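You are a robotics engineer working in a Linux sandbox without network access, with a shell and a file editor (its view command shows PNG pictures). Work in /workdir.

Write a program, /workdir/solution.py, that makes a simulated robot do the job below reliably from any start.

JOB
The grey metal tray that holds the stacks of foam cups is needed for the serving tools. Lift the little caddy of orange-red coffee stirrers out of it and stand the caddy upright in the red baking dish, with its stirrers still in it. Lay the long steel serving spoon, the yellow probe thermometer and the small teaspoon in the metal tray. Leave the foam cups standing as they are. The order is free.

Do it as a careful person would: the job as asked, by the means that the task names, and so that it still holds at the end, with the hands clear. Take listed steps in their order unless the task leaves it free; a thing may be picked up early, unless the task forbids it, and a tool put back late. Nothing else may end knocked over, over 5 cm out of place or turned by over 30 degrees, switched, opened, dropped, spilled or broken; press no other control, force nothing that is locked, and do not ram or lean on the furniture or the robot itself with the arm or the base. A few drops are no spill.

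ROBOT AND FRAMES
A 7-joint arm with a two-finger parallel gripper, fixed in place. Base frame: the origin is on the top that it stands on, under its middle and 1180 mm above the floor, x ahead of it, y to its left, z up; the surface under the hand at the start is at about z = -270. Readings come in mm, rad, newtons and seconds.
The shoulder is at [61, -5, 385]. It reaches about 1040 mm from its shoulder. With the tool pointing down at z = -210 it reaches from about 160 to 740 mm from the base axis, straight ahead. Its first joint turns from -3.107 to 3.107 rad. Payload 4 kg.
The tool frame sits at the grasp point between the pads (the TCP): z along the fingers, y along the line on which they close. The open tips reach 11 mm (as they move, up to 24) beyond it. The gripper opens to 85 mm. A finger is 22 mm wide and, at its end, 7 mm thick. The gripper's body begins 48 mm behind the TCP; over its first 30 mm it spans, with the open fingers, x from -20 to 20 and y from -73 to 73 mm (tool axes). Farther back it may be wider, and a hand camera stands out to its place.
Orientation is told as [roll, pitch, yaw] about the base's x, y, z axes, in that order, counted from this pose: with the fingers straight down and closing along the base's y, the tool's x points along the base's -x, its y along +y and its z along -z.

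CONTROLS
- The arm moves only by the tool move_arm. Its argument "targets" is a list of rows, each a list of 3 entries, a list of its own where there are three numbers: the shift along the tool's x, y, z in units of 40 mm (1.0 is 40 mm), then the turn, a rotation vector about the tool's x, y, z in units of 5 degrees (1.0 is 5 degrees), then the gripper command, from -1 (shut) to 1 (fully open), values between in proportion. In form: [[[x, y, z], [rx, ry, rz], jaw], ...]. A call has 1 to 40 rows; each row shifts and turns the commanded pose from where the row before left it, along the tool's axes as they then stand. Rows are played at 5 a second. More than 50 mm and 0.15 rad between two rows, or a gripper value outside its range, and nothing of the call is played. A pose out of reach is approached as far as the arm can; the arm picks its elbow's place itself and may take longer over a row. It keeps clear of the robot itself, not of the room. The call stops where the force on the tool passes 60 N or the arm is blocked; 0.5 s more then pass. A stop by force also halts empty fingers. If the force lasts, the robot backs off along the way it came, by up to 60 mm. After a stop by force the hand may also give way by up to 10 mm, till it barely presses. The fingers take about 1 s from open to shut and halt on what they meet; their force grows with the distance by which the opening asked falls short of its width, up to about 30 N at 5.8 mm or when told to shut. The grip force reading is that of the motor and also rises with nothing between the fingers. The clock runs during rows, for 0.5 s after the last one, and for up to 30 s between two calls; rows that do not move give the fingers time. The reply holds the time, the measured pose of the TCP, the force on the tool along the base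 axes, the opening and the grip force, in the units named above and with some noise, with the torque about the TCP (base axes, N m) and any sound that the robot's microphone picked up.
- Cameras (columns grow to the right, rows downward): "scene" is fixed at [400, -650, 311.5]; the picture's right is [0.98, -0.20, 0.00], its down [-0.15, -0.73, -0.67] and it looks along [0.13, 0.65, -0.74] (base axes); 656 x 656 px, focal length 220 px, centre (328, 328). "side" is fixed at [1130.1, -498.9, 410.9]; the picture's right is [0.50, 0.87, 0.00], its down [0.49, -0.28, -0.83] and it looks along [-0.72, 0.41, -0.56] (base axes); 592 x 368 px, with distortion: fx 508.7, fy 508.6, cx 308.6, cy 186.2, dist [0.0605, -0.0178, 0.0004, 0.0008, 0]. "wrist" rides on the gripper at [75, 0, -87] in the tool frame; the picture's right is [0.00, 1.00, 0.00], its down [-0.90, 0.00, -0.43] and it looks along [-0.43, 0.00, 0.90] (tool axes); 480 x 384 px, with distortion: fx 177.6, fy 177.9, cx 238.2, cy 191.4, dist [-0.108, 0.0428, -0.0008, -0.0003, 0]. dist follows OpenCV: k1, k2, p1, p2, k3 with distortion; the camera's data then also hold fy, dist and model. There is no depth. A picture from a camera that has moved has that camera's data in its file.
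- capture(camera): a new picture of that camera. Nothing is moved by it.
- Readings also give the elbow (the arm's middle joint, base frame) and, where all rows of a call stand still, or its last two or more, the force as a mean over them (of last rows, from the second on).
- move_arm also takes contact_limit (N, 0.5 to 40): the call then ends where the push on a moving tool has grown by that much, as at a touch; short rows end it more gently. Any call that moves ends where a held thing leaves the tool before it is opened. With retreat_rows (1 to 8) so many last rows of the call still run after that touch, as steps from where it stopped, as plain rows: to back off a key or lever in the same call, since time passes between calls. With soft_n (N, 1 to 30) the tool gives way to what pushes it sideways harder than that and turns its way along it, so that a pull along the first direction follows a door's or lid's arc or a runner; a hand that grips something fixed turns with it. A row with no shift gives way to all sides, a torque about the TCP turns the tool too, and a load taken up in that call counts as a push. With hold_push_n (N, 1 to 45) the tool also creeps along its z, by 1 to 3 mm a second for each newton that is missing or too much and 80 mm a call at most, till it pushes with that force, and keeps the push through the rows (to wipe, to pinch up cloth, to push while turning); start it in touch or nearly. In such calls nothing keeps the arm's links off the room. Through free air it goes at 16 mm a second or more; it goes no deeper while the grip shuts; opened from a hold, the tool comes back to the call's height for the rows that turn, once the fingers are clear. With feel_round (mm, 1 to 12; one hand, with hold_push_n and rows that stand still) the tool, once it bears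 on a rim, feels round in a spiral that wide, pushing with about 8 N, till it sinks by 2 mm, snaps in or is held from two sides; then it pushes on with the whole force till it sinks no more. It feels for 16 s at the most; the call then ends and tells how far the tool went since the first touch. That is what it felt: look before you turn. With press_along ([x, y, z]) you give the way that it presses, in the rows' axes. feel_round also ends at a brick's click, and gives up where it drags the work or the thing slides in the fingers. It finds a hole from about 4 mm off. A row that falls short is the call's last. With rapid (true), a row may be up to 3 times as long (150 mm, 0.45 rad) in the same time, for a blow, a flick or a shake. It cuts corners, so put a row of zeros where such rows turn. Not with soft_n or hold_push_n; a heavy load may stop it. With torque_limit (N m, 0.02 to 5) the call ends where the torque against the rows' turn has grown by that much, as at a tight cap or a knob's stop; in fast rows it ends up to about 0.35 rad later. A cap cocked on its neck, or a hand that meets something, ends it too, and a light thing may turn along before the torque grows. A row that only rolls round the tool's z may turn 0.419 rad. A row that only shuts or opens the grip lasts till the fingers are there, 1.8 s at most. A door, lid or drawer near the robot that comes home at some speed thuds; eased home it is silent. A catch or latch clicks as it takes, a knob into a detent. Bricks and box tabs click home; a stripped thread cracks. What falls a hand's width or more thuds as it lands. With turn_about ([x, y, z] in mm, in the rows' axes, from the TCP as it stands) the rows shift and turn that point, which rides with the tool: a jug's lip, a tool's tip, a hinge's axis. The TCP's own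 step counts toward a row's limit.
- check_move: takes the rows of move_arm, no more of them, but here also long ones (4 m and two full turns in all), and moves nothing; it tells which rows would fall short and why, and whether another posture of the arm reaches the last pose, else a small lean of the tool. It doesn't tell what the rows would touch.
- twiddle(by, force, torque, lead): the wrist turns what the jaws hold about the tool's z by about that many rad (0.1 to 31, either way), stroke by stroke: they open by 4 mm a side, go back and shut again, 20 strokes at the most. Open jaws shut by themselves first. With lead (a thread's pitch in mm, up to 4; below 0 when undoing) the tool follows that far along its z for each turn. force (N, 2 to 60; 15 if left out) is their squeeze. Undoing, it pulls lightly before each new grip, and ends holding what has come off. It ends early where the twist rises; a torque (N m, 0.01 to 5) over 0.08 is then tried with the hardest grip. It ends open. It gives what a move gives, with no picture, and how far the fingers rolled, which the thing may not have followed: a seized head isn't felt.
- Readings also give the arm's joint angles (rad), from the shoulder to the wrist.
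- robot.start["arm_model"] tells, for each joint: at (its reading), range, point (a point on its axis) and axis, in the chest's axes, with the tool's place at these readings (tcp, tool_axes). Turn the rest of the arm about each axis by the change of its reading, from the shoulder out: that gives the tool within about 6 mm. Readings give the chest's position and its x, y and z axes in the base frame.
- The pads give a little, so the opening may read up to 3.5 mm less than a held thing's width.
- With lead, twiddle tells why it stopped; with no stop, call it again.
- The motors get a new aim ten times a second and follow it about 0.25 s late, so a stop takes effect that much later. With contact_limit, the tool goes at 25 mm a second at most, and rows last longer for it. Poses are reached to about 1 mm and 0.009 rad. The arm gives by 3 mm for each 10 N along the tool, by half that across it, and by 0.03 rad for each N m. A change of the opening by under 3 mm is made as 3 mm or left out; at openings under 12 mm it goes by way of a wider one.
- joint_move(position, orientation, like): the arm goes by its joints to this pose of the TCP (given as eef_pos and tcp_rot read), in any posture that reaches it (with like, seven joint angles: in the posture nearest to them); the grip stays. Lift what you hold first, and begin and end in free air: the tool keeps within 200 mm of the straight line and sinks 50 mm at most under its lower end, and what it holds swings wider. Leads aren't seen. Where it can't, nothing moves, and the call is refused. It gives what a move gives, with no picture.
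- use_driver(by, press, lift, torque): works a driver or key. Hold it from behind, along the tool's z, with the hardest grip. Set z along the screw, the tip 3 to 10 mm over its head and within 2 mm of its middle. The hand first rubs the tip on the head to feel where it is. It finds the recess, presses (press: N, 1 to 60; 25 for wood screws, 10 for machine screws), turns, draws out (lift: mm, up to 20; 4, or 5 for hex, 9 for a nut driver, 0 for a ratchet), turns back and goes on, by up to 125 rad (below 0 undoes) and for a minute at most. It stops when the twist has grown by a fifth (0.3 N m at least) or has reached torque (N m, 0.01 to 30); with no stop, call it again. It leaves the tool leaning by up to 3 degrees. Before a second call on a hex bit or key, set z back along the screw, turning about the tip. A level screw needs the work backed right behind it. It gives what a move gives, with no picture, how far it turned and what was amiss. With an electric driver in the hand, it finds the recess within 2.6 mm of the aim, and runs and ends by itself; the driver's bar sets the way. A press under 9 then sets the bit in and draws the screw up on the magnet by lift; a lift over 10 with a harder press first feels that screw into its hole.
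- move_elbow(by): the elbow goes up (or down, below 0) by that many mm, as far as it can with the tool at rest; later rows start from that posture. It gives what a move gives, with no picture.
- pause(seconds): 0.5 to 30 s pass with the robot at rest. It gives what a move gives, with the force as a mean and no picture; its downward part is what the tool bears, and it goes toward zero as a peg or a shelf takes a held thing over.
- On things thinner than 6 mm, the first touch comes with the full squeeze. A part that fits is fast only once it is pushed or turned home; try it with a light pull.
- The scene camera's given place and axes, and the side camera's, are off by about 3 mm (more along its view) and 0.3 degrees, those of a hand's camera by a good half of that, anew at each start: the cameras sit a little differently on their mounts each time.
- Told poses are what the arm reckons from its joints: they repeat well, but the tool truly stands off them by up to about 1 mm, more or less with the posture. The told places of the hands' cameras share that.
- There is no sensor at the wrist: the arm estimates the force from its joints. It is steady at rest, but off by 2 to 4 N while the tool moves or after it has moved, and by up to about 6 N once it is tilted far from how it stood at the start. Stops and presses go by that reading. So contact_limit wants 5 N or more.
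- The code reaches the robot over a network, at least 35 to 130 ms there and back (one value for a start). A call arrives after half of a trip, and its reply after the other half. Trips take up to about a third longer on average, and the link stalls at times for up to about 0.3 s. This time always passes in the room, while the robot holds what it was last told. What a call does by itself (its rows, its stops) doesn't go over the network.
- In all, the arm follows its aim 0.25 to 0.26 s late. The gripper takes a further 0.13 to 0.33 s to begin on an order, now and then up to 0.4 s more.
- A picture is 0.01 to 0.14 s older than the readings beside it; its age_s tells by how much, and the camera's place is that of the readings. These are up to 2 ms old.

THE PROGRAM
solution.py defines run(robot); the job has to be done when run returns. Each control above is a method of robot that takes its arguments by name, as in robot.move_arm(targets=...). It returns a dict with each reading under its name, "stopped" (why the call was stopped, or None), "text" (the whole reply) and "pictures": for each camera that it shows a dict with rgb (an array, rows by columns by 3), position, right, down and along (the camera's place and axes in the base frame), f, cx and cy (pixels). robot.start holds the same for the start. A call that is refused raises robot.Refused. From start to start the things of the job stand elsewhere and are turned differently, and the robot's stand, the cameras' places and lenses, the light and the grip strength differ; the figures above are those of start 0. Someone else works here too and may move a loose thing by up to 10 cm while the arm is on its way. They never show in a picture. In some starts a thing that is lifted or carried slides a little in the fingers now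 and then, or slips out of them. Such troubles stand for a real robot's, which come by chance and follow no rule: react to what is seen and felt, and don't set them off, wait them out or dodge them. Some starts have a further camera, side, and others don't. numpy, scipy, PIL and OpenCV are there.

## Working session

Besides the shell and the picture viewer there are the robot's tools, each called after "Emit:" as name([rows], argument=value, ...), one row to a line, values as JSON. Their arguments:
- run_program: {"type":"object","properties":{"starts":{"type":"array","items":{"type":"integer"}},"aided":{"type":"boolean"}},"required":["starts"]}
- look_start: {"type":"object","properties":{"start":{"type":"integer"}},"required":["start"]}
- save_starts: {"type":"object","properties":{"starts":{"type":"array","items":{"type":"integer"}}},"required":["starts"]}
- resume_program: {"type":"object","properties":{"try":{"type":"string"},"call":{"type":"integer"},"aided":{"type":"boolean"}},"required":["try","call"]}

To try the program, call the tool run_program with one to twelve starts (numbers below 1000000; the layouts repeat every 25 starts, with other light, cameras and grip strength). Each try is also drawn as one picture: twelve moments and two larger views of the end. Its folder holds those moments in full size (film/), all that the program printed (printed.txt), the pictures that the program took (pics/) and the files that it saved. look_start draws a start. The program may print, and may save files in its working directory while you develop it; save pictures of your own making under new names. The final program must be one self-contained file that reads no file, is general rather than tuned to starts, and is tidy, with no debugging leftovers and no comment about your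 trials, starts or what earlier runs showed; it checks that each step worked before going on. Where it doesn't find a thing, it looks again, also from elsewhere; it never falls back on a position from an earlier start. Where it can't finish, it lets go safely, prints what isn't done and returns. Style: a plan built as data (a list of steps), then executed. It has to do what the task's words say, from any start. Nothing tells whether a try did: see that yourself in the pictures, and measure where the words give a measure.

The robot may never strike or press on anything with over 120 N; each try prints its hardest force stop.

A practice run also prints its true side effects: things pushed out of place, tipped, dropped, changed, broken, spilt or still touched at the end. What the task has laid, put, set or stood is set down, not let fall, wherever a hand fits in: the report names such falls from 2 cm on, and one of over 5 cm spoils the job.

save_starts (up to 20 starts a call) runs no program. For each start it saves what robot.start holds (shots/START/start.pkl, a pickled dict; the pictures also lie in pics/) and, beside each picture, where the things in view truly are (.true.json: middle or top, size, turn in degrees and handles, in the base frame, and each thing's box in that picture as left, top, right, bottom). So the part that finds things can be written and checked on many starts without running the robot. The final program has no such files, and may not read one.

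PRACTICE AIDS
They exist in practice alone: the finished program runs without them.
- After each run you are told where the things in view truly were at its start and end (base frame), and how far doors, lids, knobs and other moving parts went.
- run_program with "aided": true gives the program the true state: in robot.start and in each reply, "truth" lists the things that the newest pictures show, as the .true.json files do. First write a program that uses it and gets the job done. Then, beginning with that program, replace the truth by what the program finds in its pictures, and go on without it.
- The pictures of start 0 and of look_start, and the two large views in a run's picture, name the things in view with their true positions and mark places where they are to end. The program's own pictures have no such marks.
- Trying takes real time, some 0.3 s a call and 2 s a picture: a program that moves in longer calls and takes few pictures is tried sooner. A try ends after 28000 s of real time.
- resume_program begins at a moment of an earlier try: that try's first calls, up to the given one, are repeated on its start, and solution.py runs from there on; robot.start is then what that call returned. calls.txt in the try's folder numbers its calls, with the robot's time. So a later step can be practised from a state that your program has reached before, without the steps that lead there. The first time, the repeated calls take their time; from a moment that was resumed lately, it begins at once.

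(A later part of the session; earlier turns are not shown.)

```bash
cd /workdir && sed -n 1200,1520p solution.py
```

```text
    def look(self, camera, balls):
        """A new picture, without what the balls on the tool hide."""
        return View(self.robot.capture(camera=camera)["pictures"][camera], carried(self.pose[None], balls)[0])


# ---------------------------------------------------------------- the job

class Job:
    ATTEMPTS, REPEATS, REGRIPS = 12, 5, 2     # for each thing, with one and the same trouble, and after a slide
    SURVEY_HEIGHT, LOOK_HEIGHT = 510., 280.   # of the hand's camera over the counter
    SWEEPS = ((30, 0, SURVEY_HEIGHT), (170, 115, 400.), (-110, 60, 400.))   # across, along and over the counter

    def __init__(self, robot):
        self.arm, self.scene = Arm(robot), Scene()
        self.hold = None          # how the hand holds a thing, while it does
        self.source = None        # the pose at which that thing can be put back
        self.sights = []          # the close looks that last showed a thing
        self.doubted = {}         # where things were when a glance from close by last missed them
        self.slides = 0           # how often the long spoon was put back after a slide

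    # -- moving

    def balls(self):
        return self.hold.balls if self.hold else hand_balls(round(self.arm.asked))

    def go(self, goal):
        """Take the hand, and what it holds, to a pose by a clear way."""
        blocks = hazards(self.scene, self.hold and self.hold.thing)
        self.arm.travel(plan_route(self.scene, self.arm.pose, goal, self.balls(), blocks, 3 if self.hold else 0.3))

    def rise(self, by):
        self.arm.move(self.arm.pose + 12 * UP, 4)
        self.arm.move(self.arm.pose + (by - 12) * UP, 15)

    # -- looking

    def look(self, camera="wrist"):
        return self.arm.look(camera, self.balls())

    def view_of(self, target, height, used=()):
        """A list with a picture of a spot, or without one where the hand cannot go for it."""
        pose = plan_look(self.scene, self.arm.pose, target, height, self.balls(), [view.place for view in used])
        if pose is None:
            return []
        try:
            self.go(pose)
        except NoWay:
            return []
        return [self.look()]

    def find_counter(self):
        """From high up, find the dish, and by it the counter's height and frame."""
        arm, scene = self.arm, self.scene
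        views, high = [self.look("scene")], arm.pose
        high[2] = max(high[2], min(high[2] + 220, 510))
        arm.move(high, 30)
        for heading in np.linspace(high[3], bearing(high), 3):
            arm.travel([np.r_[high[:3], heading, 0, 0]])
            views.append(self.look())
        scene.find_level(views, high)
        for turn in (0, 0.5, -0.5, -1.1, 0, 1.1):
            aim = scene.places.get(DISH, high)
            way = np.clip(bearing(aim) + turn, -2, 2)
            out = np.clip(np.hypot(*(aim[:2] - SHOULDER[:2])) - 75, 300, 500)
            arm.travel([np.r_[SHOULDER[:2] + out * unit(way), high[2], way, 0, 0]])
            views.append(self.look())
            if scene.find_level(views, high):
                scene.find_counter(views)
                arm.open_air = scene.level + 410
                return views
        raise Trouble(f"the {DISH.name} is not in sight")

    def sweep(self, across, shift, height):
        """Pictures from above, in a row along the part of the counter that the arm can reach."""
        scene = self.scene
        spots = [compose(scene.middle, (across, shift + along, 0)) for along in range(-920, 921, 230)]
        spots = [spot for spot in spots if 240 < np.hypot(*(spot[:2] - SHOULDER[:2])) < 1000
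                 and abs(wrap(bearing(spot) - bearing(scene.places[DISH]))) < 1.6 and abs(bearing(spot)) < 1.9]
        if spots and np.hypot(*(spots[0] - self.arm.pose[:3])[:2]) > np.hypot(*(spots[-1] - self.arm.pose[:3])[:2]):
            spots.reverse()
        return [view for spot in spots for view in self.view_of(spot, height)]

    def survey(self):
        """Find all things. The tray is believed at once only if the caddy is seen in it."""
        scene = self.scene
        views = self.find_counter()
        for row in self.SWEEPS:
            views += self.sweep(*row)
            scene.settle_level(views)
            scene.find_counter(views)
            scene.find_joints(views[1:])
            scene.places, scene.certain = {DISH: scene.places[DISH]}, set()
            if scene.search(TRAY, views) > TRAY.sure:
                scene.search_loose(views[1:], {})
                if CADDY in scene.places and scene.container_of(CADDY) is TRAY:
                    return
        if TRAY not in scene.certain:
            raise NotFound(f"the {TRAY.name} is not in sight")

    def inspect(self, thing):
        """Whether close looks show a thing at or near its supposed place. More looks that agree may be fainter."""
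        scene, views = self.scene, []
        for higher, needed, hopeless in ((0, 1, 0), (0, 0.9, 0.4), (110, 0.8, 0.5), (-50, 0.7, 0.6), (0, 0.7, 1)):
            aim = scene.places[thing]
            views += self.view_of(aim, self.LOOK_HEIGHT + higher + 130 * (thing is TRAY), views)
            clearness = scene.update(thing, views[-2:]) / thing.sure
            if clearness > needed and np.hypot(*(scene.places[thing] - aim)[:2]) < 35:
                scene.certain.add(thing)
                self.sights = views[-2:]
                return True
            if clearness < hopeless:
                break
        scene.certain.discard(thing)
        return False

    def locate(self, thing):
        """Find a thing in fresh pictures: near where it was, or else anywhere on the counter."""
        scene = self.scene
        if thing in scene.places and self.inspect(thing):
            return
        for row in self.SWEEPS:
            views, empty = self.sweep(*row), []
            for _ in range(3):
                if thing.floor:
                    scene.search(thing, views, empty)
                else:
                    scene.search_loose(views, {thing: empty})
                if thing not in scene.places:
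                    break
                empty.append(scene.places[thing])
                if self.inspect(thing):
                    return
        raise NotFound(f"the {thing.name} is not in sight")

    def glance(self, thing):
        """Whether a thing is still in its place, as seen from where the hand is. A full look overrules a glance."""
        place = self.scene.places[thing]
        if thing in self.doubted and thing.apart(place, self.doubted[thing]) < 10:
            return True
        if self.scene.still_there(thing, [self.look()] + ([self.look("scene")] if thing.floor else [])):
            return True
        self.doubted[thing] = place
        return False

    def contents_moved(self, container):
        """Whether what already lies in a container is seen elsewhere than it was."""
        others = [thing for thing in self.scene.contents(container) if thing is not self.hold.thing]
        return bool(others) and self.scene.moves_seen(others, [self.look()])

    # -- handling

    def check_grip(self, rolled=False):
        """See that the fingers hold their thing; with rolled, it may have rolled onto a thinner side."""
        width = self.hold.grip.width
        if not (1 if rolled else 0.8 * width - 3) < self.arm.opening < 1.1 * width + 5:
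            raise Trouble(f"the fingers do not hold the {self.hold.thing.name}")

    def pick_up(self, hold):
        arm, scene, thing, grip = self.arm, self.scene, hold.thing, hold.grip
        pose = hand_at(scene.places[thing], scene.foot(thing), hold.inner)
        above = pose + (thing.blocks[:, 7].max() + 18 - grip.tips) * UP
        roomy = room_above(scene, above[None], hand_balls(FULL_OPEN), scene.obstacles(thing))[0] > 3
        arm.set_opening(FULL_OPEN if roomy else grip.opening)   # open fingers hide less of the thing
        self.go(above)
        if not self.glance(thing):
            raise Trouble(f"the {thing.name} does not show where it was")
        arm.set_opening(grip.opening)
        if thing in UTENSILS:
            touch = pose - (pose[2] - scene.foot(thing) - tip_drop(pose, grip.opening)) * UP
            if not arm.feel_down(touch - 20 * UP, touch[2] + 3) or arm.pose[2] > touch[2] + scene.doubt:
                raise Trouble(f"the fingers did not come down beside the {thing.name}")
            pose[2] += scene.touched(arm.pose[2] - touch[2])
            arm.move(pose, 4)
        else:
            pose[2] += scene.sighted(thing, self.sights + [self.look()])
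            if arm.feel_down(pose, pose[2] + 3) and not arm.is_at(pose):
                raise Trouble(f"the fingers did not come down beside the {thing.name}")
        arm.set_opening(0)
        self.hold, self.source = hold, pose
        self.lift()

    def lift(self):
        """Lift what the fingers hold, away from the edge. The long spoon is taken anew if it slides or tips."""
        thing, fingers = self.hold.thing, hand_balls(self.hold.grip.width)
        self.check_grip()
        taken = self.arm.look("wrist", fingers)
        self.source = plan_inset(self.scene, self.hold, self.source)
        self.arm.follow(self.source + 40 * UP, 8)
        self.check_grip()
        if thing is SERVING_SPOON and self.slides < self.REGRIPS:
            if self.scene.likeness(thing, taken, self.arm.look("wrist", fingers)) < 0.5:
                self.slides += 1
                raise Trouble(f"the {thing.name} seems to have slid in the fingers")

    def put_in(self, container, pose):
        above = (container.rim + 22 - container.floor[2]) * UP
        for _ in range(3):
            self.go(pose + above)
            self.check_grip(rolled=self.hold.thing in UTENSILS)
            if not self.glance(container):
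                self.locate(container)
            elif not self.contents_moved(container):
                self.arm.feel_down(pose - 16 * UP, pose[2] + 5)
                if self.arm.pose[2] < pose[2] + self.hold.thing.sag + 12:
                    return self.open_hand()
                self.arm.follow(pose + above, 8)
                self.locate(container)
            plan = plan_transfer(self.scene, [(0., self.hold)], container)
            if plan is None:
                break
            pose = plan[1]
        raise Trouble(f"there is no sure place for the {self.hold.thing.name} in the {container.name}")

    def open_hand(self):
        hold, self.hold = self.hold, None
        self.scene.places[hold.thing] = hold.place(self.arm.pose)
        self.arm.set_opening(hold.release)
        self.rise(hold.thing.blocks[:, 7].max() + 25 - hold.grip.tips)

    def pull_nearer(self, thing):
        hook, end, moved = plan_pull(self.scene, thing)
        self.arm.set_opening(0)
        self.go(hook + 45 * UP)
        if not self.arm.feel_down(hook, hook[2] + 3) or self.arm.is_at(hook):
            self.arm.move(end, 5, contact_limit=12)
            self.scene.places[thing] = moved
            self.arm.move(self.arm.pose + 8 * (hook - end) / np.linalg.norm(hook - end), 4)
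        self.rise(50)

    def let_go(self):
        """Leave the hand empty and off the counter; a thing that is still held goes back where it was."""
        if self.hold and self.arm.opening > 1:
            try:
                if self.arm.pose[2] > self.source[2] + 5:
                    self.go(self.source + 40 * UP)
            except Trouble as trouble:
                print(f"setting the {self.hold.thing.name} down here: {trouble}")
            self.arm.feel_down(np.r_[self.arm.pose[:2], self.source[2] - 16, self.arm.pose[3:]], self.source[2] + 5)
        if self.hold:
            self.open_hand()
        elif self.arm.pose[2] < self.scene.level + 70:
            self.rise(50)

    def is_in(self, thing, container):
        self.locate(thing)
        if self.scene.container_of(thing) is container and not self.glance(container):
            self.locate(container)
        return self.scene.container_of(thing) is container

    def carry(self, thing, container):
        scene = self.scene
        plan = plan_transfer(scene, holds_of(scene, thing, scene.places[thing]), container)
        if plan:
            self.pick_up(plan[0])
            self.put_in(container, plan[1])
        elif thing in UTENSILS and len(goals_in(scene, thing, container)[0]):
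            self.pull_nearer(thing)
        else:
            raise Trouble(f"the hand has no room to bring the {thing.name} into the {container.name}")

    def transfer(self, thing, container):
        """Bring a thing into a container, and see that it is there. A trouble that repeats calls for a look round."""
        troubles = Counter()
        for attempts_left in range(self.ATTEMPTS, -1, -1):
            try:
                if self.is_in(thing, container):
                    return
                if attempts_left:
                    self.carry(thing, container)
            except Trouble as trouble:
                print(f"{thing.name}: {trouble}")
                self.let_go()
                troubles[str(trouble)] += 1
                if isinstance(trouble, NotFound) or troubles[str(trouble)] >= self.REPEATS:
                    break
                if troubles[str(trouble)] == 2:
                    self.scene.moves_seen(list(self.scene.places), self.sweep(*self.SWEEPS[0]))
        raise Trouble(f"the {thing.name} is not in the {container.name}")

    def withdraw(self):
        self.arm.set_opening(FULL_OPEN)
        self.view_of(self.scene.places[DISH], self.SURVEY_HEIGHT)


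TRANSFERS = [
    ("stand the stirrer caddy in the baking dish", Job.transfer, (CADDY, DISH)),
    ("lay the serving spoon in the tray", Job.transfer, (SERVING_SPOON, TRAY)),
    ("lay the thermometer in the tray", Job.transfer, (THERMOMETER, TRAY)),
    ("lay the teaspoon in the tray", Job.transfer, (TEASPOON, TRAY)),
]

PLAN = [
    ("find the things on the counter", Job.survey, ()),
    *TRANSFERS,
    *TRANSFERS,   # a second round sees that all still holds, and mends what does not
    ("take the hand clear", Job.withdraw, ()),
]


def run(robot):
    job, undone = Job(robot), {what: "not begun" for what, _, _ in PLAN}
    for what, step, arguments in PLAN:
        try:
            step(job, *arguments)
            undone.pop(what, None)
        except Trouble as trouble:
            undone[what] = trouble
            if step is Job.survey:
                break
    print("\n".join(f"Not done: {what} ({why})" for what, why in undone.items()) or "The job is done.")
```

Emit:
run_program(starts=[1211,1212,1213,1214,1215,1216,1217,1218,1219,1220,1221,1222])

```text
start 1211: the program ran to its end; ended at 395 s after 231 calls; force stops 0; side effects: none; picture: runs/048_start1211/film.png
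truly, at the start (base frame, mm): stirrer caddy middle [390.0, -281.0, -243.0], turned 0.0 degrees; dish top [386.0, 98.0, -265.0], turned -133.0 degrees; serving spoon middle [602.0, 384.0, -259.0], turned -95.0 degrees; galvanised cup tray top [322.0, -320.0, -267.0], turned 0.0 degrees; probe thermometer middle [526.0, -257.0, -260.0], turned -75.0 degrees; teaspoon middle [694.0, -147.0, -263.0], turned 115.0 degrees; foam cup middle [323.0, -455.0, -24.0], turned 0.0 degrees; foam cup middle [323.0, -455.0, -40.0], turned 0.0 degrees; foam cup middle [323.0, -455.0, -57.0], turned 0.0 degrees; foam cup middle [408.0, -455.0, -106.0], turned 0.0 degrees; foam cup middle [238.0, -465.0, 42.0], turned 0.0 degrees; foam cup middle [323.0, -455.0, -73.0], turned 0.0 degrees; foam cup middle [238.0, -465.0, 25.0], turned 0.0 degrees; foam cup middle [238.0, -465.0, 9.0], turned 0.0 degrees; foam cup middle [323.0, -455.0, -90.0], turned 0.0 degrees; foam cup middle [408.0, -455.0, -122.0], turned 0.0 degrees
truly, at the end (base frame, mm): stirrer caddy middle [384.0, 100.0, -242.0], turned 47.0 degrees; dish top [386.0, 98.0, -265.0], turned -133.0 degrees; serving spoon middle [327.0, -272.0, -255.0], turned 108.0 degrees; galvanised cup tray top [322.0, -320.0, -267.0], turned 0.0 degrees; probe thermometer middle [255.0, -255.0, -256.0], turned -78.0 degrees; teaspoon middle [399.0, -305.0, -259.0], turned 96.0 degrees; coffee stirrer middle [390.0, 94.0, -227.0], turned 47.0 degrees; coffee stirrer middle [382.0, 85.0, -227.0], turned 47.0 degrees; coffee stirrer middle [399.0, 103.0, -227.0], turned 47.0 degrees; coffee stirrer middle [374.0, 76.0, -227.0], turned 47.0 degrees; coffee stirrer middle [407.0, 112.0, -227.0], turned 47.0 degrees; baking dish middle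 [386.0, 98.0, -241.0], turned -133.0 degrees
truly, parts that move: probe thermometer on button slides from 0 (shut) to 4 (open) mm: -0 at the start, -0 to -0 on the way, -0 at the end; tea towel drawer slides from 0 (shut) to 400 (open) mm: 0 at the start, 0 to 0 on the way, 0 at the end; spoon drawer slides from 0 (shut) to 400 (open) mm: 0 at the start, 0 to 0 on the way, 0 at the end
serving spoon: the serving spoon seems to have slid in the fingers
The job is done.

start 1212: the program ran to its end; ended at 359 s after 216 calls; force stops 0; side effects: none; picture: runs/048_start1212/film.png
truly, at the start (base frame, mm): stirrer caddy middle [390.0, -281.0, -243.0], turned 0.0 degrees; dish top [450.0, 30.0, -265.0], turned 0.0 degrees; serving spoon middle [278.0, 292.0, -259.0], turned 159.0 degrees; galvanised cup tray top [322.0, -320.0, -267.0], turned 0.0 degrees; probe thermometer middle [676.0, -139.0, -260.0], turned -75.0 degrees; teaspoon middle [559.0, -159.0, -263.0], turned 120.0 degrees; foam cup middle [323.0, -455.0, -24.0], turned 0.0 degrees; foam cup middle [323.0, -455.0, -40.0], turned 0.0 degrees; coffee stirrer middle [414.0, -290.0, -228.0], turned 0.0 degrees; foam cup middle [323.0, -455.0, -57.0], turned 0.0 degrees; coffee stirrer middle [402.0, -290.0, -228.0], turned 0.0 degrees; coffee stirrer middle [390.0, -290.0, -228.0], turned 0.0 degrees; coffee stirrer middle [378.0, -290.0, -228.0], turned 0.0 degrees; foam cup middle [408.0, -455.0, -106.0], turned 0.0 degrees; coffee stirrer middle [366.0, -290.0, -228.0], turned 0.0 degrees; foam cup middle [323.0, -455.0, -73.0], turned 0.0 degrees
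truly, at the end (base frame, mm): stirrer caddy middle [451.0, 31.0, -242.0], turned 31.0 degrees; dish top [450.0, 30.0, -265.0], turned 0.0 degrees; serving spoon middle [330.0, -274.0, -255.0], turned 110.0 degrees; galvanised cup tray top [322.0, -320.0, -267.0], turned 0.0 degrees; probe thermometer middle [257.0, -270.0, -256.0], turned -78.0 degrees; teaspoon middle [402.0, -281.0, -259.0], turned 90.0 degrees; coffee stirrer middle [445.0, 18.0, -227.0], turned 31.0 degrees; coffee stirrer middle [455.0, 24.0, -227.0], turned 31.0 degrees; coffee stirrer middle [435.0, 11.0, -227.0], turned 31.0 degrees; coffee stirrer middle [466.0, 30.0, -227.0], turned 31.0 degrees; coffee stirrer middle [476.0, 36.0, -227.0], turned 31.0 degrees; baking dish middle [450.0, 30.0, -241.0], turned 0.0 degrees
truly, parts that move: probe thermometer on button slides from 0 (shut) to 4 (open) mm: -0 at the start, -0 to -0 on the way, -0 at the end; tea towel drawer slides from 0 (shut) to 400 (open) mm: 0 at the start, 0 to 0 on the way, 0 at the end; spoon drawer slides from 0 (shut) to 400 (open) mm: 0 at the start, 0 to 0 on the way, 0 at the end
teaspoon: the teaspoon does not show where it was
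The job is done.

start 1213: the program ran to its end; ended at 421 s after 238 calls; force stops 0; side effects: none; picture: runs/048_start1213/film.png
truly, at the start (base frame, mm): stirrer caddy middle [250.0, -462.0, -243.0], turned -178.0 degrees; dish top [520.0, 1.0, -265.0], turned -4.0 degrees; serving spoon middle [304.0, 172.0, -259.0], turned -15.0 degrees; galvanised cup tray top [316.0, -421.0, -267.0], turned -178.0 degrees; probe thermometer middle [687.0, -415.0, -260.0], turned -113.0 degrees; teaspoon middle [686.0, -209.0, -263.0], turned 114.0 degrees; foam cup middle [394.0, -273.0, 42.0], turned -178.0 degrees; foam cup middle [394.0, -273.0, 25.0], turned -178.0 degrees; foam cup middle [394.0, -273.0, 9.0], turned -178.0 degrees; foam cup middle [394.0, -273.0, -8.0], turned -178.0 degrees; foam cup middle [394.0, -273.0, -24.0], turned -178.0 degrees; foam cup middle [394.0, -273.0, -41.0], turned -178.0 degrees; foam cup middle [394.0, -273.0, -57.0], turned -178.0 degrees; foam cup middle [394.0, -273.0, -73.0], turned -178.0 degrees; foam cup middle [394.0, -273.0, -90.0], turned -178.0 degrees; foam cup middle [310.0, -286.0, -24.0], turned -178.0 degrees
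truly, at the end (base frame, mm): stirrer caddy middle [521.0, 2.0, -242.0], turned -154.0 degrees; dish top [520.0, 1.0, -265.0], turned -4.0 degrees; serving spoon middle [317.0, -469.0, -255.0], turned -71.0 degrees; galvanised cup tray top [316.0, -421.0, -267.0], turned -178.0 degrees; probe thermometer middle [264.0, -489.0, -256.0], turned -84.0 degrees; teaspoon middle [398.0, -477.0, -259.0], turned 99.0 degrees; foam cup middle [394.0, -273.0, 42.0], turned -178.0 degrees; foam cup middle [394.0, -273.0, 25.0], turned -178.0 degrees; foam cup middle [394.0, -273.0, 9.0], turned -178.0 degrees; foam cup middle [394.0, -273.0, -8.0], turned -178.0 degrees; foam cup middle [394.0, -273.0, -24.0], turned -178.0 degrees; foam cup middle [394.0, -273.0, -41.0], turned -178.0 degrees; foam cup middle [394.0, -273.0, -57.0], turned -178.0 degrees; coffee stirrer middle [507.0, 4.0, -227.0], turned -154.0 degrees; coffee stirrer middle [518.0, 10.0, -227.0], turned -154.0 degrees; coffee stirrer middle [496.0, -1.0, -227.0], turned -154.0 degrees
truly, parts that move: probe thermometer on button slides from 0 (shut) to 4 (open) mm: -0 at the start, -0 to -0 on the way, -0 at the end
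The job is done.

start 1214: the program ran to its end; ended at 403 s after 240 calls; force stops 0; side effects: none; picture: runs/048_start1214/film.png
truly, at the start (base frame, mm): stirrer caddy middle [317.0, -501.0, -243.0], turned -178.0 degrees; dish top [399.0, 18.0, -265.0], turned 9.0 degrees; serving spoon middle [301.0, 323.0, -259.0], turned -108.0 degrees; galvanised cup tray top [384.0, -460.0, -267.0], turned -178.0 degrees; probe thermometer middle [622.0, -242.0, -260.0], turned 92.0 degrees; teaspoon middle [695.0, -271.0, -263.0], turned 73.0 degrees; foam cup middle [463.0, -312.0, 42.0], turned -178.0 degrees; foam cup middle [463.0, -312.0, 25.0], turned -178.0 degrees; foam cup middle [463.0, -312.0, 9.0], turned -178.0 degrees; foam cup middle [463.0, -312.0, -8.0], turned -178.0 degrees; foam cup middle [463.0, -312.0, -24.0], turned -178.0 degrees; foam cup middle [463.0, -312.0, -41.0], turned -178.0 degrees; foam cup middle [463.0, -312.0, -57.0], turned -178.0 degrees; foam cup middle [463.0, -312.0, -73.0], turned -178.0 degrees; foam cup middle [463.0, -312.0, -90.0], turned -178.0 degrees; foam cup middle [463.0, -312.0, -106.0], turned -178.0 degrees
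truly, at the end (base frame, mm): stirrer caddy middle [396.0, 15.0, -242.0], turned -170.0 degrees; dish top [399.0, 18.0, -265.0], turned 9.0 degrees; serving spoon middle [452.0, -510.0, -255.0], turned 104.0 degrees; galvanised cup tray top [384.0, -460.0, -267.0], turned -178.0 degrees; probe thermometer middle [324.0, -523.0, -256.0], turned 92.0 degrees; teaspoon middle [397.0, -560.0, -259.0], turned 93.0 degrees; foam cup middle [463.0, -312.0, 42.0], turned -178.0 degrees; foam cup middle [463.0, -312.0, 25.0], turned -178.0 degrees; coffee stirrer middle [371.0, 19.0, -227.0], turned -170.0 degrees; coffee stirrer middle [383.0, 21.0, -227.0], turned -170.0 degrees; coffee stirrer middle [395.0, 23.0, -227.0], turned -170.0 degrees; coffee stirrer middle [407.0, 25.0, -227.0], turned -170.0 degrees; coffee stirrer middle [418.0, 27.0, -227.0], turned -170.0 degrees; foam cup middle [463.0, -312.0, 9.0], turned -178.0 degrees; foam cup middle [463.0, -312.0, -8.0], turned -178.0 degrees; foam cup middle [379.0, -325.0, -24.0], turned -178.0 degrees
truly, parts that move: probe thermometer on button slides from 0 (shut) to 4 (open) mm: -0 at the start, -0 to -0 on the way, -0 at the end; tea towel drawer slides from 0 (shut) to 400 (open) mm: 0 at the start, 0 to 0 on the way, 0 at the end; serving spoon drawer slides from 0 (shut) to 400 (open) mm: 0 at the start, 0 to 0 on the way, 0 at the end; spoon drawer slides from 0 (shut) to 400 (open) mm: 0 at the start, 0 to 0 on the way, 0 at the end
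serving spoon: the serving spoon does not show where it was
The job is done.

start 1215: the program ran to its end; ended at 346 s after 214 calls; force stops 0; side effects: none; picture: runs/048_start1215/film.png
truly, at the start (base frame, mm): stirrer caddy middle [357.0, -355.0, -243.0], turned 5.0 degrees; dish top [502.0, 0.0, -265.0], turned 2.0 degrees; serving spoon middle [461.0, 256.0, -259.0], turned -100.0 degrees; galvanised cup tray top [294.0, -400.0, -267.0], turned 5.0 degrees; probe thermometer middle [559.0, -306.0, -260.0], turned 91.0 degrees; teaspoon middle [510.0, -240.0, -263.0], turned 90.0 degrees; baking dish middle [502.0, 0.0, -241.0], turned 2.0 degrees; coffee stirrer middle [382.0, -362.0, -228.0], turned 5.0 degrees; coffee stirrer middle [370.0, -363.0, -228.0], turned 5.0 degrees
truly, at the end (base frame, mm): stirrer caddy middle [500.0, 0.0, -242.0], turned 31.0 degrees; dish top [502.0, 0.0, -265.0], turned 2.0 degrees; serving spoon middle [261.0, -353.0, -255.0], turned -103.0 degrees; galvanised cup tray top [294.0, -400.0, -267.0], turned 5.0 degrees; probe thermometer middle [348.0, -352.0, -256.0], turned 95.0 degrees; teaspoon middle [307.0, -383.0, -259.0], turned -83.0 degrees; coffee stirrer middle [505.0, -7.0, -227.0], turned 31.0 degrees; coffee stirrer middle [494.0, -13.0, -227.0], turned 31.0 degrees; coffee stirrer middle [515.0, -1.0, -227.0], turned 31.0 degrees; coffee stirrer middle [484.0, -19.0, -227.0], turned 31.0 degrees; coffee stirrer middle [525.0, 5.0, -227.0], turned 31.0 degrees; baking dish middle [502.0, 0.0, -241.0], turned 2.0 degrees
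truly, parts that move: probe thermometer on button slides from 0 (shut) to 4 (open) mm: -0 at the start, -0 to -0 on the way, -0 at the end
teaspoon: the held thing left the tool; the commanded pose is now the measured one
The job is done.

start 1216: the program ran to its end; ended at 336 s after 202 calls; force stops 0; side effects: none; picture: runs/048_start1216/film.png
truly, at the start (base frame, mm): stirrer caddy middle [546.0, 6.0, -243.0], turned 45.0 degrees; dish top [368.0, 269.0, -265.0], turned 45.0 degrees; serving spoon middle [261.0, 433.0, -259.0], turned 71.0 degrees; galvanised cup tray top [525.0, -69.0, -267.0], turned 45.0 degrees; probe thermometer middle [741.0, 146.0, -260.0], turned -102.0 degrees; teaspoon middle [544.0, 175.0, -263.0], turned -41.0 degrees; baking dish middle [368.0, 269.0, -241.0], turned 45.0 degrees
truly, at the end (base frame, mm): stirrer caddy middle [362.0, 272.0, -242.0], turned 76.0 degrees; dish top [368.0, 269.0, -265.0], turned 45.0 degrees; serving spoon middle [440.0, -75.0, -255.0], turned -33.0 degrees; galvanised cup tray top [525.0, -69.0, -267.0], turned 45.0 degrees; probe thermometer middle [536.0, 9.0, -256.0], turned 136.0 degrees; teaspoon middle [437.0, -4.0, -259.0], turned -45.0 degrees; coffee stirrer middle [371.0, 270.0, -227.0], turned 76.0 degrees; coffee stirrer middle [368.0, 258.0, -227.0], turned 76.0 degrees; coffee stirrer middle [374.0, 282.0, -227.0], turned 76.0 degrees; coffee stirrer middle [365.0, 247.0, -227.0], turned 76.0 degrees; coffee stirrer middle [376.0, 293.0, -227.0], turned 76.0 degrees; baking dish middle [368.0, 269.0, -241.0], turned 45.0 degrees
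truly, parts that move: probe thermometer on button slides from 0 (shut) to 4 (open) mm: -0 at the start, -0 to -0 on the way, -0 at the end; tea towel drawer slides from 0 (shut) to 400 (open) mm: 0 at the start, 0 to 0 on the way, 0 at the end; spoon drawer slides from 0 (shut) to 400 (open) mm: 0 at the start, 0 to 0 on the way, 0 at the end
The job is done.

start 1217: the program ran to its end; ended at 324 s after 199 calls; force stops 0; side effects: none; picture: runs/048_start1217/film.png
truly, at the start (base frame, mm): stirrer caddy middle [390.0, -281.0, -243.0], turned 0.0 degrees; dish top [538.0, 216.0, -265.0], turned -12.0 degrees; serving spoon middle [321.0, 324.0, -259.0], turned 92.0 degrees; galvanised cup tray top [322.0, -320.0, -267.0], turned 0.0 degrees; probe thermometer middle [701.0, -110.0, -260.0], turned 90.0 degrees; teaspoon middle [508.0, -352.0, -263.0], turned -101.0 degrees; baking dish middle [538.0, 216.0, -241.0], turned -12.0 degrees; probe thermometer on button middle [700.0, -20.0, -242.0], slid to -0.0 (shut 0.0, open 4.0)
truly, at the end (base frame, mm): stirrer caddy middle [537.0, 216.0, -242.0], turned 122.0 degrees; dish top [538.0, 216.0, -265.0], turned -12.0 degrees; serving spoon middle [255.0, -266.0, -255.0], turned -78.0 degrees; galvanised cup tray top [322.0, -320.0, -267.0], turned 0.0 degrees; probe thermometer middle [384.0, -271.0, -256.0], turned 90.0 degrees; teaspoon middle [304.0, -218.0, -259.0], turned -91.0 degrees; coffee stirrer middle [530.0, 243.0, -227.0], turned 124.0 degrees; coffee stirrer middle [536.0, 234.0, -227.0], turned 124.0 degrees; coffee stirrer middle [542.0, 224.0, -227.0], turned 125.0 degrees; coffee stirrer middle [548.0, 215.0, -227.0], turned 126.0 degrees; coffee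 stirrer middle [553.0, 205.0, -227.0], turned 127.0 degrees; baking dish middle [538.0, 216.0, -241.0], turned -12.0 degrees
truly, parts that move: probe thermometer on button slides from 0 (shut) to 4 (open) mm: -0 at the start, -0 to -0 on the way, -0 at the end; tea towel drawer slides from 0 (shut) to 400 (open) mm: 0 at the start, 0 to 0 on the way, 0 at the end; spoon drawer slides from 0 (shut) to 400 (open) mm: 0 at the start, 0 to 0 on the way, 0 at the end
The job is done.

start 1218: the program ran to its end; ended at 345 s after 211 calls; force stops 0; side effects: none; picture: runs/048_start1218/film.png
truly, at the start (base frame, mm): stirrer caddy middle [390.0, -281.0, -243.0], turned 0.0 degrees; dish top [602.0, 50.0, -265.0], turned -175.0 degrees; serving spoon middle [414.0, 347.0, -259.0], turned -92.0 degrees; galvanised cup tray top [322.0, -320.0, -267.0], turned 0.0 degrees; probe thermometer middle [637.0, -320.0, -260.0], turned -49.0 degrees; teaspoon middle [613.0, -148.0, -263.0], turned -179.0 degrees; baking dish middle [602.0, 50.0, -241.0], turned -175.0 degrees
truly, at the end (base frame, mm): stirrer caddy middle [602.0, 53.0, -242.0], turned 35.0 degrees; dish top [602.0, 50.0, -265.0], turned -175.0 degrees; serving spoon middle [256.0, -265.0, -255.0], turned -78.0 degrees; galvanised cup tray top [322.0, -320.0, -267.0], turned 0.0 degrees; probe thermometer middle [385.0, -255.0, -256.0], turned -91.0 degrees; teaspoon middle [296.0, -216.0, -259.0], turned 89.0 degrees; coffee stirrer middle [606.0, 46.0, -227.0], turned 35.0 degrees; coffee stirrer middle [597.0, 39.0, -227.0], turned 35.0 degrees; coffee stirrer middle [616.0, 53.0, -227.0], turned 35.0 degrees; coffee stirrer middle [587.0, 32.0, -227.0], turned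 35.0 degrees; coffee stirrer middle [626.0, 60.0, -227.0], turned 35.0 degrees; baking dish middle [602.0, 50.0, -241.0], turned -175.0 degrees
truly, parts that move: tea towel drawer slides from 0 (shut) to 400 (open) mm: 0 at the start, 0 to 0 on the way, 0 at the end; probe thermometer on button slides from 0 (shut) to 4 (open) mm: -0 at the start, -0 to -0 on the way, -0 at the end; serving spoon drawer slides from 0 (shut) to 400 (open) mm: 0 at the start, 0 to 0 on the way, 0 at the end; spoon drawer slides from 0 (shut) to 400 (open) mm: 0 at the start, 0 to 0 on the way, 0 at the end
probe thermometer: the probe thermometer does not show where it was
The job is done.

start 1219: the program ran to its end; ended at 1079 s after 565 calls; force stops 0; side effects: teaspoon was let fall 4 cm into its place; picture: runs/048_start1219/film.png
truly, at the start (base frame, mm): stirrer caddy middle [243.0, -297.0, -243.0], turned 174.0 degrees; dish top [384.0, 110.0, -265.0], turned -175.0 degrees; serving spoon middle [358.0, 393.0, -259.0], turned 67.0 degrees; galvanised cup tray top [315.0, -266.0, -267.0], turned 174.0 degrees; probe thermometer middle [583.0, -225.0, -260.0], turned 81.0 degrees; teaspoon middle [650.0, -255.0, -263.0], turned -91.0 degrees; foam cup middle [414.0, -131.0, 42.0], turned 174.0 degrees; foam cup middle [414.0, -131.0, 25.0], turned 174.0 degrees; foam cup middle [329.0, -132.0, -24.0], turned 174.0 degrees; foam cup middle [414.0, -131.0, 9.0], turned 174.0 degrees; foam cup middle [329.0, -132.0, -40.0], turned 174.0 degrees; foam cup middle [414.0, -131.0, -8.0], turned 174.0 degrees; foam cup middle [414.0, -131.0, -24.0], turned 174.0 degrees; foam cup middle [329.0, -132.0, -57.0], turned 174.0 degrees; foam cup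 middle [414.0, -131.0, -41.0], turned 174.0 degrees; foam cup middle [329.0, -132.0, -73.0], turned 174.0 degrees
truly, at the end (base frame, mm): stirrer caddy middle [382.0, 112.0, -242.0], turned -129.0 degrees; dish top [384.0, 110.0, -265.0], turned -175.0 degrees; serving spoon middle [305.0, -312.0, -255.0], turned -78.0 degrees; galvanised cup tray top [315.0, -266.0, -267.0], turned 174.0 degrees; probe thermometer middle [378.0, -315.0, -256.0], turned 96.0 degrees; teaspoon middle [431.0, -297.0, -259.0], turned -100.0 degrees; foam cup middle [414.0, -131.0, 42.0], turned 174.0 degrees; foam cup middle [414.0, -131.0, 25.0], turned 174.0 degrees; foam cup middle [414.0, -131.0, 9.0], turned 174.0 degrees; foam cup middle [414.0, -131.0, -8.0], turned 174.0 degrees; foam cup middle [329.0, -132.0, -24.0], turned 174.0 degrees; foam cup middle [414.0, -131.0, -24.0], turned 174.0 degrees; foam cup middle [329.0, -132.0, -40.0], turned 174.0 degrees; foam cup middle [414.0, -131.0, -41.0], turned 174.0 degrees; foam cup middle [329.0, -132.0, -57.0], turned 174.0 degrees; foam cup middle [414.0, -131.0, -57.0], turned 174.0 degrees
truly, parts that move: probe thermometer on button slides from 0 (shut) to 4 (open) mm: -0 at the start, -0 to -0 on the way, -0 at the end; serving spoon drawer slides from 0 (shut) to 400 (open) mm: 0 at the start, 0 to 0 on the way, 0 at the end; tea towel drawer slides from 0 (shut) to 400 (open) mm: 0 at the start, 0 to 0 on the way, 0 at the end; spoon drawer slides from 0 (shut) to 400 (open) mm: 0 at the start, 0 to 0 on the way, 0 at the end
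serving spoon: the serving spoon does not show where it was
teaspoon: stopped in row 7: the held thing left the tool; the commanded pose is now the measured one
teaspoon: the held thing left the tool; the commanded pose is now the measured one
teaspoon: the teaspoon is not in sight
teaspoon: the teaspoon is not in sight
Not done: lay the teaspoon in the tray (the teaspoon is not in the metal tray)

start 1220: the program ran to its end; ended at 359 s after 214 calls; force stops 0; side effects: none; picture: runs/048_start1220/film.png
truly, at the start (base frame, mm): stirrer caddy middle [619.0, -65.0, -243.0], turned 58.0 degrees; dish top [388.0, 312.0, -265.0], turned -143.0 degrees; serving spoon middle [296.0, 554.0, -259.0], turned 5.0 degrees; galvanised cup tray top [617.0, -143.0, -267.0], turned 58.0 degrees; probe thermometer middle [750.0, 186.0, -260.0], turned 161.0 degrees; teaspoon middle [604.0, 291.0, -263.0], turned 46.0 degrees; probe thermometer on button middle [665.0, 216.0, -242.0], slid to -0.0 (shut 0.0, open 4.0); coffee stirrer middle [639.0, -49.0, -228.0], turned 58.0 degrees; coffee stirrer middle [633.0, -59.0, -228.0], turned 58.0 degrees; coffee stirrer middle [627.0, -69.0, -228.0], turned 58.0 degrees; foam cup middle [777.0, -140.0, -106.0], turned 58.0 degrees; coffee stirrer middle [620.0, -80.0, -228.0], turned 59.0 degrees; foam cup middle [732.0, -213.0, -24.0], turned 58.0 degrees; foam cup middle [777.0, -140.0, -122.0], turned 58.0 degrees; coffee stirrer middle [614.0, -90.0, -228.0], turned 58.0 degrees; foam cup middle [732.0, -213.0, -40.0], turned 58.0 degrees
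truly, at the end (base frame, mm): stirrer caddy middle [387.0, 310.0, -242.0], turned 67.0 degrees; dish top [388.0, 312.0, -265.0], turned -143.0 degrees; serving spoon middle [535.0, -173.0, -255.0], turned -20.0 degrees; galvanised cup tray top [617.0, -143.0, -267.0], turned 58.0 degrees; probe thermometer middle [610.0, -68.0, -256.0], turned 148.0 degrees; teaspoon middle [518.0, -104.0, -259.0], turned -32.0 degrees; coffee stirrer middle [390.0, 295.0, -227.0], turned 67.0 degrees; coffee stirrer middle [394.0, 307.0, -227.0], turned 67.0 degrees; coffee stirrer middle [385.0, 284.0, -227.0], turned 67.0 degrees; coffee stirrer middle [399.0, 318.0, -227.0], turned 67.0 degrees; coffee stirrer middle [404.0, 329.0, -227.0], turned 67.0 degrees; baking dish middle [388.0, 312.0, -241.0], turned -143.0 degrees
truly, parts that move: probe thermometer on button slides from 0 (shut) to 4 (open) mm: -0 at the start, -0 to -0 on the way, -0 at the end; spoon drawer slides from 0 (shut) to 400 (open) mm: 0 at the start, 0 to 0 on the way, 0 at the end; tea towel drawer slides from 0 (shut) to 400 (open) mm: 0 at the start, 0 to 0 on the way, 0 at the end; serving spoon drawer slides from 0 (shut) to 400 (open) mm: 0 at the start, 0 to 0 on the way, 0 at the end
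probe thermometer: stopped in row 7: the held thing left the tool; the commanded pose is now the measured one
The job is done.

start 1221: the program ran to its end; ended at 424 s after 246 calls; force stops 0; side effects: none; picture: runs/048_start1221/film.png
truly, at the start (base frame, mm): stirrer caddy middle [560.0, 616.0, 27.0], turned 135.0 degrees; dish top [123.0, 451.0, 5.0], turned 22.0 degrees; serving spoon middle [309.0, 121.0, 11.0], turned 61.0 degrees; galvanised cup tray top [635.0, 595.0, 3.0], turned 135.0 degrees; probe thermometer middle [237.0, 652.0, 10.0], turned -39.0 degrees; teaspoon middle [458.0, 704.0, 7.0], turned -164.0 degrees; baking dish middle [123.0, 451.0, 29.0], turned 22.0 degrees; probe thermometer on button middle [307.0, 596.0, 28.0], slid to -0.0 (shut 0.0, open 4.0)
truly, at the end (base frame, mm): stirrer caddy middle [125.0, 448.0, 28.0], turned -172.0 degrees; dish top [123.0, 451.0, 5.0], turned 22.0 degrees; serving spoon middle [601.0, 539.0, 15.0], turned -175.0 degrees; galvanised cup tray top [635.0, 595.0, 3.0], turned 135.0 degrees; probe thermometer middle [622.0, 608.0, 14.0], turned -175.0 degrees; teaspoon middle [618.0, 469.0, 11.0], turned -148.0 degrees; coffee stirrer middle [136.0, 459.0, 43.0], turned -172.0 degrees; coffee stirrer middle [123.0, 457.0, 43.0], turned -172.0 degrees; coffee stirrer middle [148.0, 460.0, 43.0], turned -172.0 degrees; coffee stirrer middle [112.0, 455.0, 43.0], turned -172.0 degrees; coffee stirrer middle [100.0, 454.0, 43.0], turned -172.0 degrees; baking dish middle [123.0, 451.0, 29.0], turned 22.0 degrees
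truly, parts that move: probe thermometer on button slides from 0 (shut) to 4 (open) mm: -0 at the start, -0 to -0 on the way, -0 at the end; tea towel drawer slides from 0 (shut) to 400 (open) mm: 0 at the start, 0 to 0 on the way, 0 at the end
serving spoon: the held thing left the tool; the commanded pose is now the measured one
serving spoon: the held thing left the tool; the commanded pose is now the measured one
The job is done.

start 1222: the program ran to its end; ended at 365 s after 223 calls; force stops 0; side effects: none; picture: runs/048_start1222/film.png
truly, at the start (base frame, mm): stirrer caddy middle [400.0, -333.0, -243.0], turned 14.0 degrees; dish top [292.0, 70.0, -265.0], turned -68.0 degrees; serving spoon middle [598.0, 290.0, -259.0], turned -172.0 degrees; galvanised cup tray top [344.0, -387.0, -267.0], turned 14.0 degrees; probe thermometer middle [601.0, -327.0, -260.0], turned -107.0 degrees; teaspoon middle [664.0, -54.0, -263.0], turned 101.0 degrees; baking dish middle [292.0, 70.0, -241.0], turned -68.0 degrees; coffee stirrer middle [426.0, -335.0, -228.0], turned 15.0 degrees
truly, at the end (base frame, mm): stirrer caddy middle [291.0, 71.0, -242.0], turned 113.0 degrees; dish top [292.0, 70.0, -265.0], turned -68.0 degrees; serving spoon middle [339.0, -335.0, -255.0], turned 124.0 degrees; galvanised cup tray top [344.0, -387.0, -267.0], turned 14.0 degrees; probe thermometer middle [265.0, -339.0, -256.0], turned -63.0 degrees; teaspoon middle [413.0, -338.0, -259.0], turned 107.0 degrees; coffee stirrer middle [290.0, 96.0, -227.0], turned 113.0 degrees; coffee stirrer middle [295.0, 85.0, -227.0], turned 113.0 degrees; coffee stirrer middle [299.0, 74.0, -227.0], turned 113.0 degrees; coffee stirrer middle [304.0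, 63.0, -227.0], turned 113.0 degrees; coffee stirrer middle [309.0, 52.0, -227.0], turned 113.0 degrees; baking dish middle [292.0, 70.0, -241.0], turned -68.0 degrees
truly, parts that move: probe thermometer on button slides from 0 (shut) to 4 (open) mm: -0 at the start, -0 to -0 on the way, -0 at the end; tea towel drawer slides from 0 (shut) to 400 (open) mm: 0 at the start, 0 to 0 on the way, 0 at the end; serving spoon drawer slides from 0 (shut) to 400 (open) mm: 0 at the start, 0 to 0 on the way, 0 at the end; spoon drawer slides from 0 (shut) to 400 (open) mm: 0 at the start, 0 to 0 on the way, 0 at the end
teaspoon: the teaspoon does not show where it was
The job is done.
```

```bash
cd /workdir && cmp solution.py final_v5.py && echo same; ls runs/048_start1219 runs/048_start1219/film; cat runs/048_start1219/printed.txt; ls runs/048_start1219/pics | grep png | tr '\n' ' '; echo; sed -n 195,290p runs/048_start1219/calls.txt | cut -c1-200
```

```text
same
runs/048_start1219:
calls.txt
film
film.png
pics
printed.txt
solution.py

runs/048_start1219/film:
00_0s.png
01_32s.png
02_109s.png
03_154s.png
04_222s.png
05_284s.png
06_393s.png
07_625s.png
08_711s.png
09_771s.png
10_960s.png
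11_1079s.png
serving spoon: the serving spoon does not show where it was
teaspoon: stopped in row 7: the held thing left the tool; the commanded pose is now the measured one
teaspoon: the held thing left the tool; the commanded pose is now the measured one
teaspoon: the teaspoon is not in sight
teaspoon: the teaspoon is not in sight
Not done: lay the teaspoon in the tray (the teaspoon is not in the metal tray)
000_scene.png 000_side.png 000_wrist.png 001_scene.png 003_wrist.png 008_wrist.png 013_wrist.png 019_wrist.png 028_wrist.png 031_wrist.png 035_wrist.png 038_wrist.png 042_wrist.png 045_wrist.png 050_wrist.png 054_wrist.png 062_wrist.png 067_wrist.png 069_wrist.png 073_wrist.png 087_wrist.png 088_scene.png 096_wrist.png 097_wrist.png 098_scene.png 102_wrist.png 108_wrist.png 113_wrist.png 115_wrist.png 120_wrist.png 126_wrist.png 128_wrist.png 147_wrist.png 148_scene.png 156_wrist.png 157_wrist.png 158_scene.png 163_wrist.png 168_wrist.png 173_wrist.png 179_wrist.png 180_scene.png 181_wrist.png 190_wrist.png 191_wrist.png 192_scene.png 196_wrist.png 202_wrist.png 207_wrist.png 214_wrist.png 218_wrist.png 224_wrist.png 236_wrist.png 238_wrist.png 243_wrist.png 247_wrist.png 251_wrist.png 255_wrist.png 258_wrist.png 261_wrist.png 266_wrist.png 269_wrist.png 276_wrist.png 279_wrist.png 283_wrist.png 293_wrist.png 295_wrist.png 298_wrist.png 300_wrist.png 306_wrist.png 309_wrist.png 313_wrist.png 316_wrist.png 319_wrist.png 322_wrist.png 325_wrist.png 332_wrist.png 334_wrist.png 339_wrist.png 343_wrist.png 346_wrist.png 349_wrist.png 352_wrist.png 355_wrist.png 358_wrist.png 361_wrist.png 367_wrist.png 371_wrist.png 374_wrist.png 377_wrist.png 381_wrist.png 388_wrist.png 392_wrist.png 396_wrist.png 400_wrist.png 404_wrist.png 409_wrist.png 412_wrist.png 413_wrist.png 414_scene.png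 423_wrist.png 424_wrist.png 425_scene.png 427_wrist.png 428_wrist.png 429_scene.png 437_wrist.png 441_wrist.png 447_wrist.png 451_wrist.png 454_wrist.png 457_wrist.png 460_wrist.png 463_wrist.png 467_wrist.png 470_wrist.png 475_wrist.png 478_wrist.png 488_wrist.png 490_wrist.png 500_wrist.png 502_wrist.png 507_wrist.png 510_wrist.png 513_wrist.png 516_wrist.png 519_wrist.png 522_wrist.png 525_wrist.png 533_wrist.png 535_wrist.png 537_wrist.png 540_wrist.png 546_wrist.png 550_wrist.png 553_wrist.png 556_wrist.png 559_wrist.png 563_wrist.png 570_wrist.png 576_wrist.png 579_wrist.png 582_wrist.png 588_wrist.png 591_wrist.png 594_wrist.png 597_wrist.png 600_wrist.png 603_wrist.png 615_wrist.png 
195 336.3 s move_arm
196 338.3 s joint_move
197 339.9 s joint_move
198 342.0 s joint_move
199 343.6 s move_arm
200 344.9 s move_arm
201 346.1 s move_arm
202 349.0 s joint_move
203 351.1 s joint_move
204 353.3 s joint_move
205 353.4 s capture
206 359.1 s joint_move
207 359.2 s capture
208 365.6 s joint_move
209 367.0 s joint_move
210 368.6 s joint_move
211 370.4 s joint_move
212 370.5 s capture
213 372.4 s joint_move
214 374.5 s joint_move
215 374.6 s capture
216 377.3 s joint_move
217 378.7 s joint_move
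218 380.1 s joint_move
219 380.2 s capture
220 381.8 s joint_move
221 383.5 s joint_move
222 385.3 s joint_move
223 385.4 s capture
224 386.9 s joint_move
225 388.1 s joint_move
226 388.2 s capture
227 389.9 s joint_move
228 391.4 s joint_move
229 391.5 s capture
230 393.0 s joint_move
231 394.5 s joint_move
232 396.2 s joint_move
233 396.3 s capture
234 398.0 s joint_move
235 399.5 s joint_move
236 399.6 s capture
237 408.4 s joint_move
238 410.6 s joint_move
239 412.8 s joint_move
240 415.0 s joint_move
241 416.9 s joint_move
242 417.0 s capture
243 422.1 s joint_move
244 423.7 s joint_move
245 423.8 s capture
246 430.3 s joint_move
247 432.1 s joint_move
248 434.2 s joint_move
249 434.2 s capture
250 444.9 s joint_move
251 446.6 s joint_move
252 448.1 s joint_move
253 449.6 s joint_move
254 451.2 s joint_move
255 453.4 s joint_move
256 454.6 s joint_move
257 455.8 s joint_move
258 456.1 s capture
259 462.0 s joint_move
260 462.1 s capture
261 474.1 s joint_move
262 474.2 s capture
263 480.3 s joint_move
264 480.4 s capture
265 487.0 s joint_move
266 489.1 s joint_move
267 491.0 s joint_move
268 492.6 s joint_move
269 494.6 s joint_move
270 494.7 s capture
271 496.4 s joint_move
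272 497.7 s joint_move
273 497.8 s capture
274 499.9 s joint_move
275 501.2 s joint_move
276 501.3 s capture
277 502.9 s joint_move
278 504.3 s joint_move
279 504.4 s capture
280 506.0 s joint_move
281 507.3 s joint_move
282 507.4 s capture
283 509.1 s joint_move
284 511.1 s joint_move
285 511.2 s capture
286 513.0 s joint_move
287 514.6 s joint_move
288 514.7 s capture
289 522.6 s joint_move
290 524.4 s joint_move
```

View /workdir/runs/048_start1219/film.png

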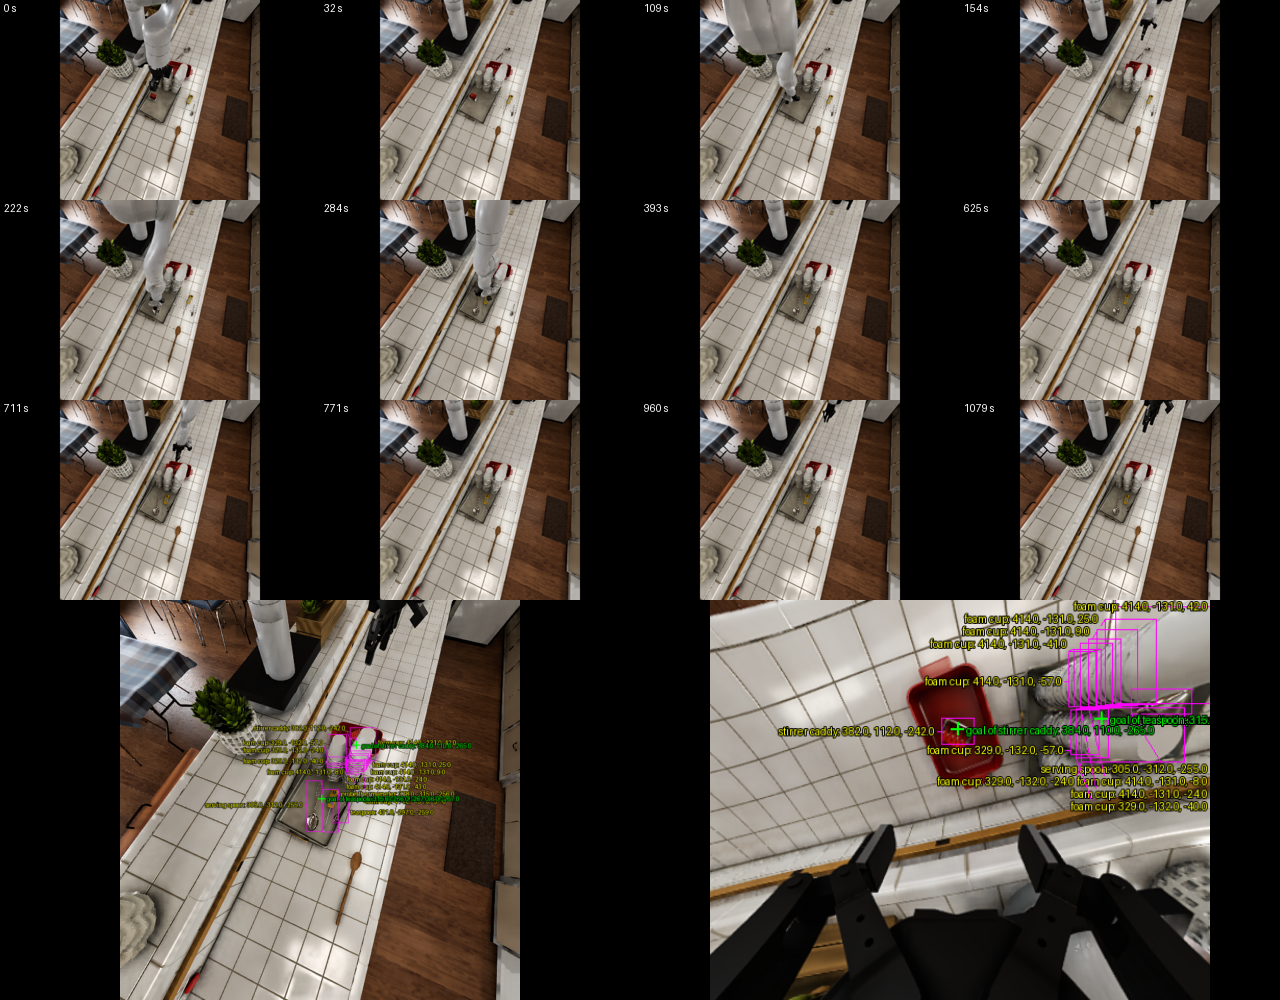

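```bash
cd /workdir && sed -n 160,205p runs/048_start1219/calls.txt | tr '\n' ';'; rm -f /tmp/m.png; python3 - <<'E'
import cv2, numpy as np
d='runs/048_start1219/pics/'
ids=[196,202,207,214,218,224,236,238,243,247,412,413]
ims=[]
for i in ids:
    im=cv2.imread(d+f'{i:03d}_wrist.png'); cv2.putText(im,str(i),(5,20),0,0.7,(255,255,0),2); ims.append(im)
cv2.imwrite('/tmp/m.png',np.vstack([np.hstack(ims[k:k+4]) for k in (0,4,8)]))
E
```

```text
160 279.4 s move_arm;161 281.3 s joint_move;162 283.5 s joint_move;163 283.6 s capture;164 284.4 s capture;165 284.5 s capture;166 287.2 s joint_move;167 288.7 s joint_move;168 290.3 s joint_move;169 290.3 s capture;170 296.0 s move_arm;171 298.5 s joint_move;172 300.5 s joint_move;173 301.3 s joint_move;174 301.4 s capture;175 303.5 s move_arm;176 306.3 s move_arm;177 307.3 s move_arm;178 309.3 s move_arm;179 309.4 s capture;180 311.1 s move_arm;181 312.9 s move_arm;182 314.3 s move_arm;183 315.5 s move_arm;184 317.2 s joint_move;185 317.3 s capture;186 322.8 s move_arm;187 324.4 s joint_move;188 326.1 s joint_move;189 326.1 s capture;190 328.2 s move_arm;191 331.1 s move_arm;192 332.0 s move_arm;193 334.0 s move_arm;194 334.1 s capture;195 336.3 s move_arm;196 338.3 s joint_move;197 339.9 s joint_move;198 342.0 s joint_move;199 343.6 s move_arm;200 344.9 s move_arm;201 346.1 s move_arm;202 349.0 s joint_move;203 351.1 s joint_move;204 353.3 s joint_move;205 353.4 s capture;
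```

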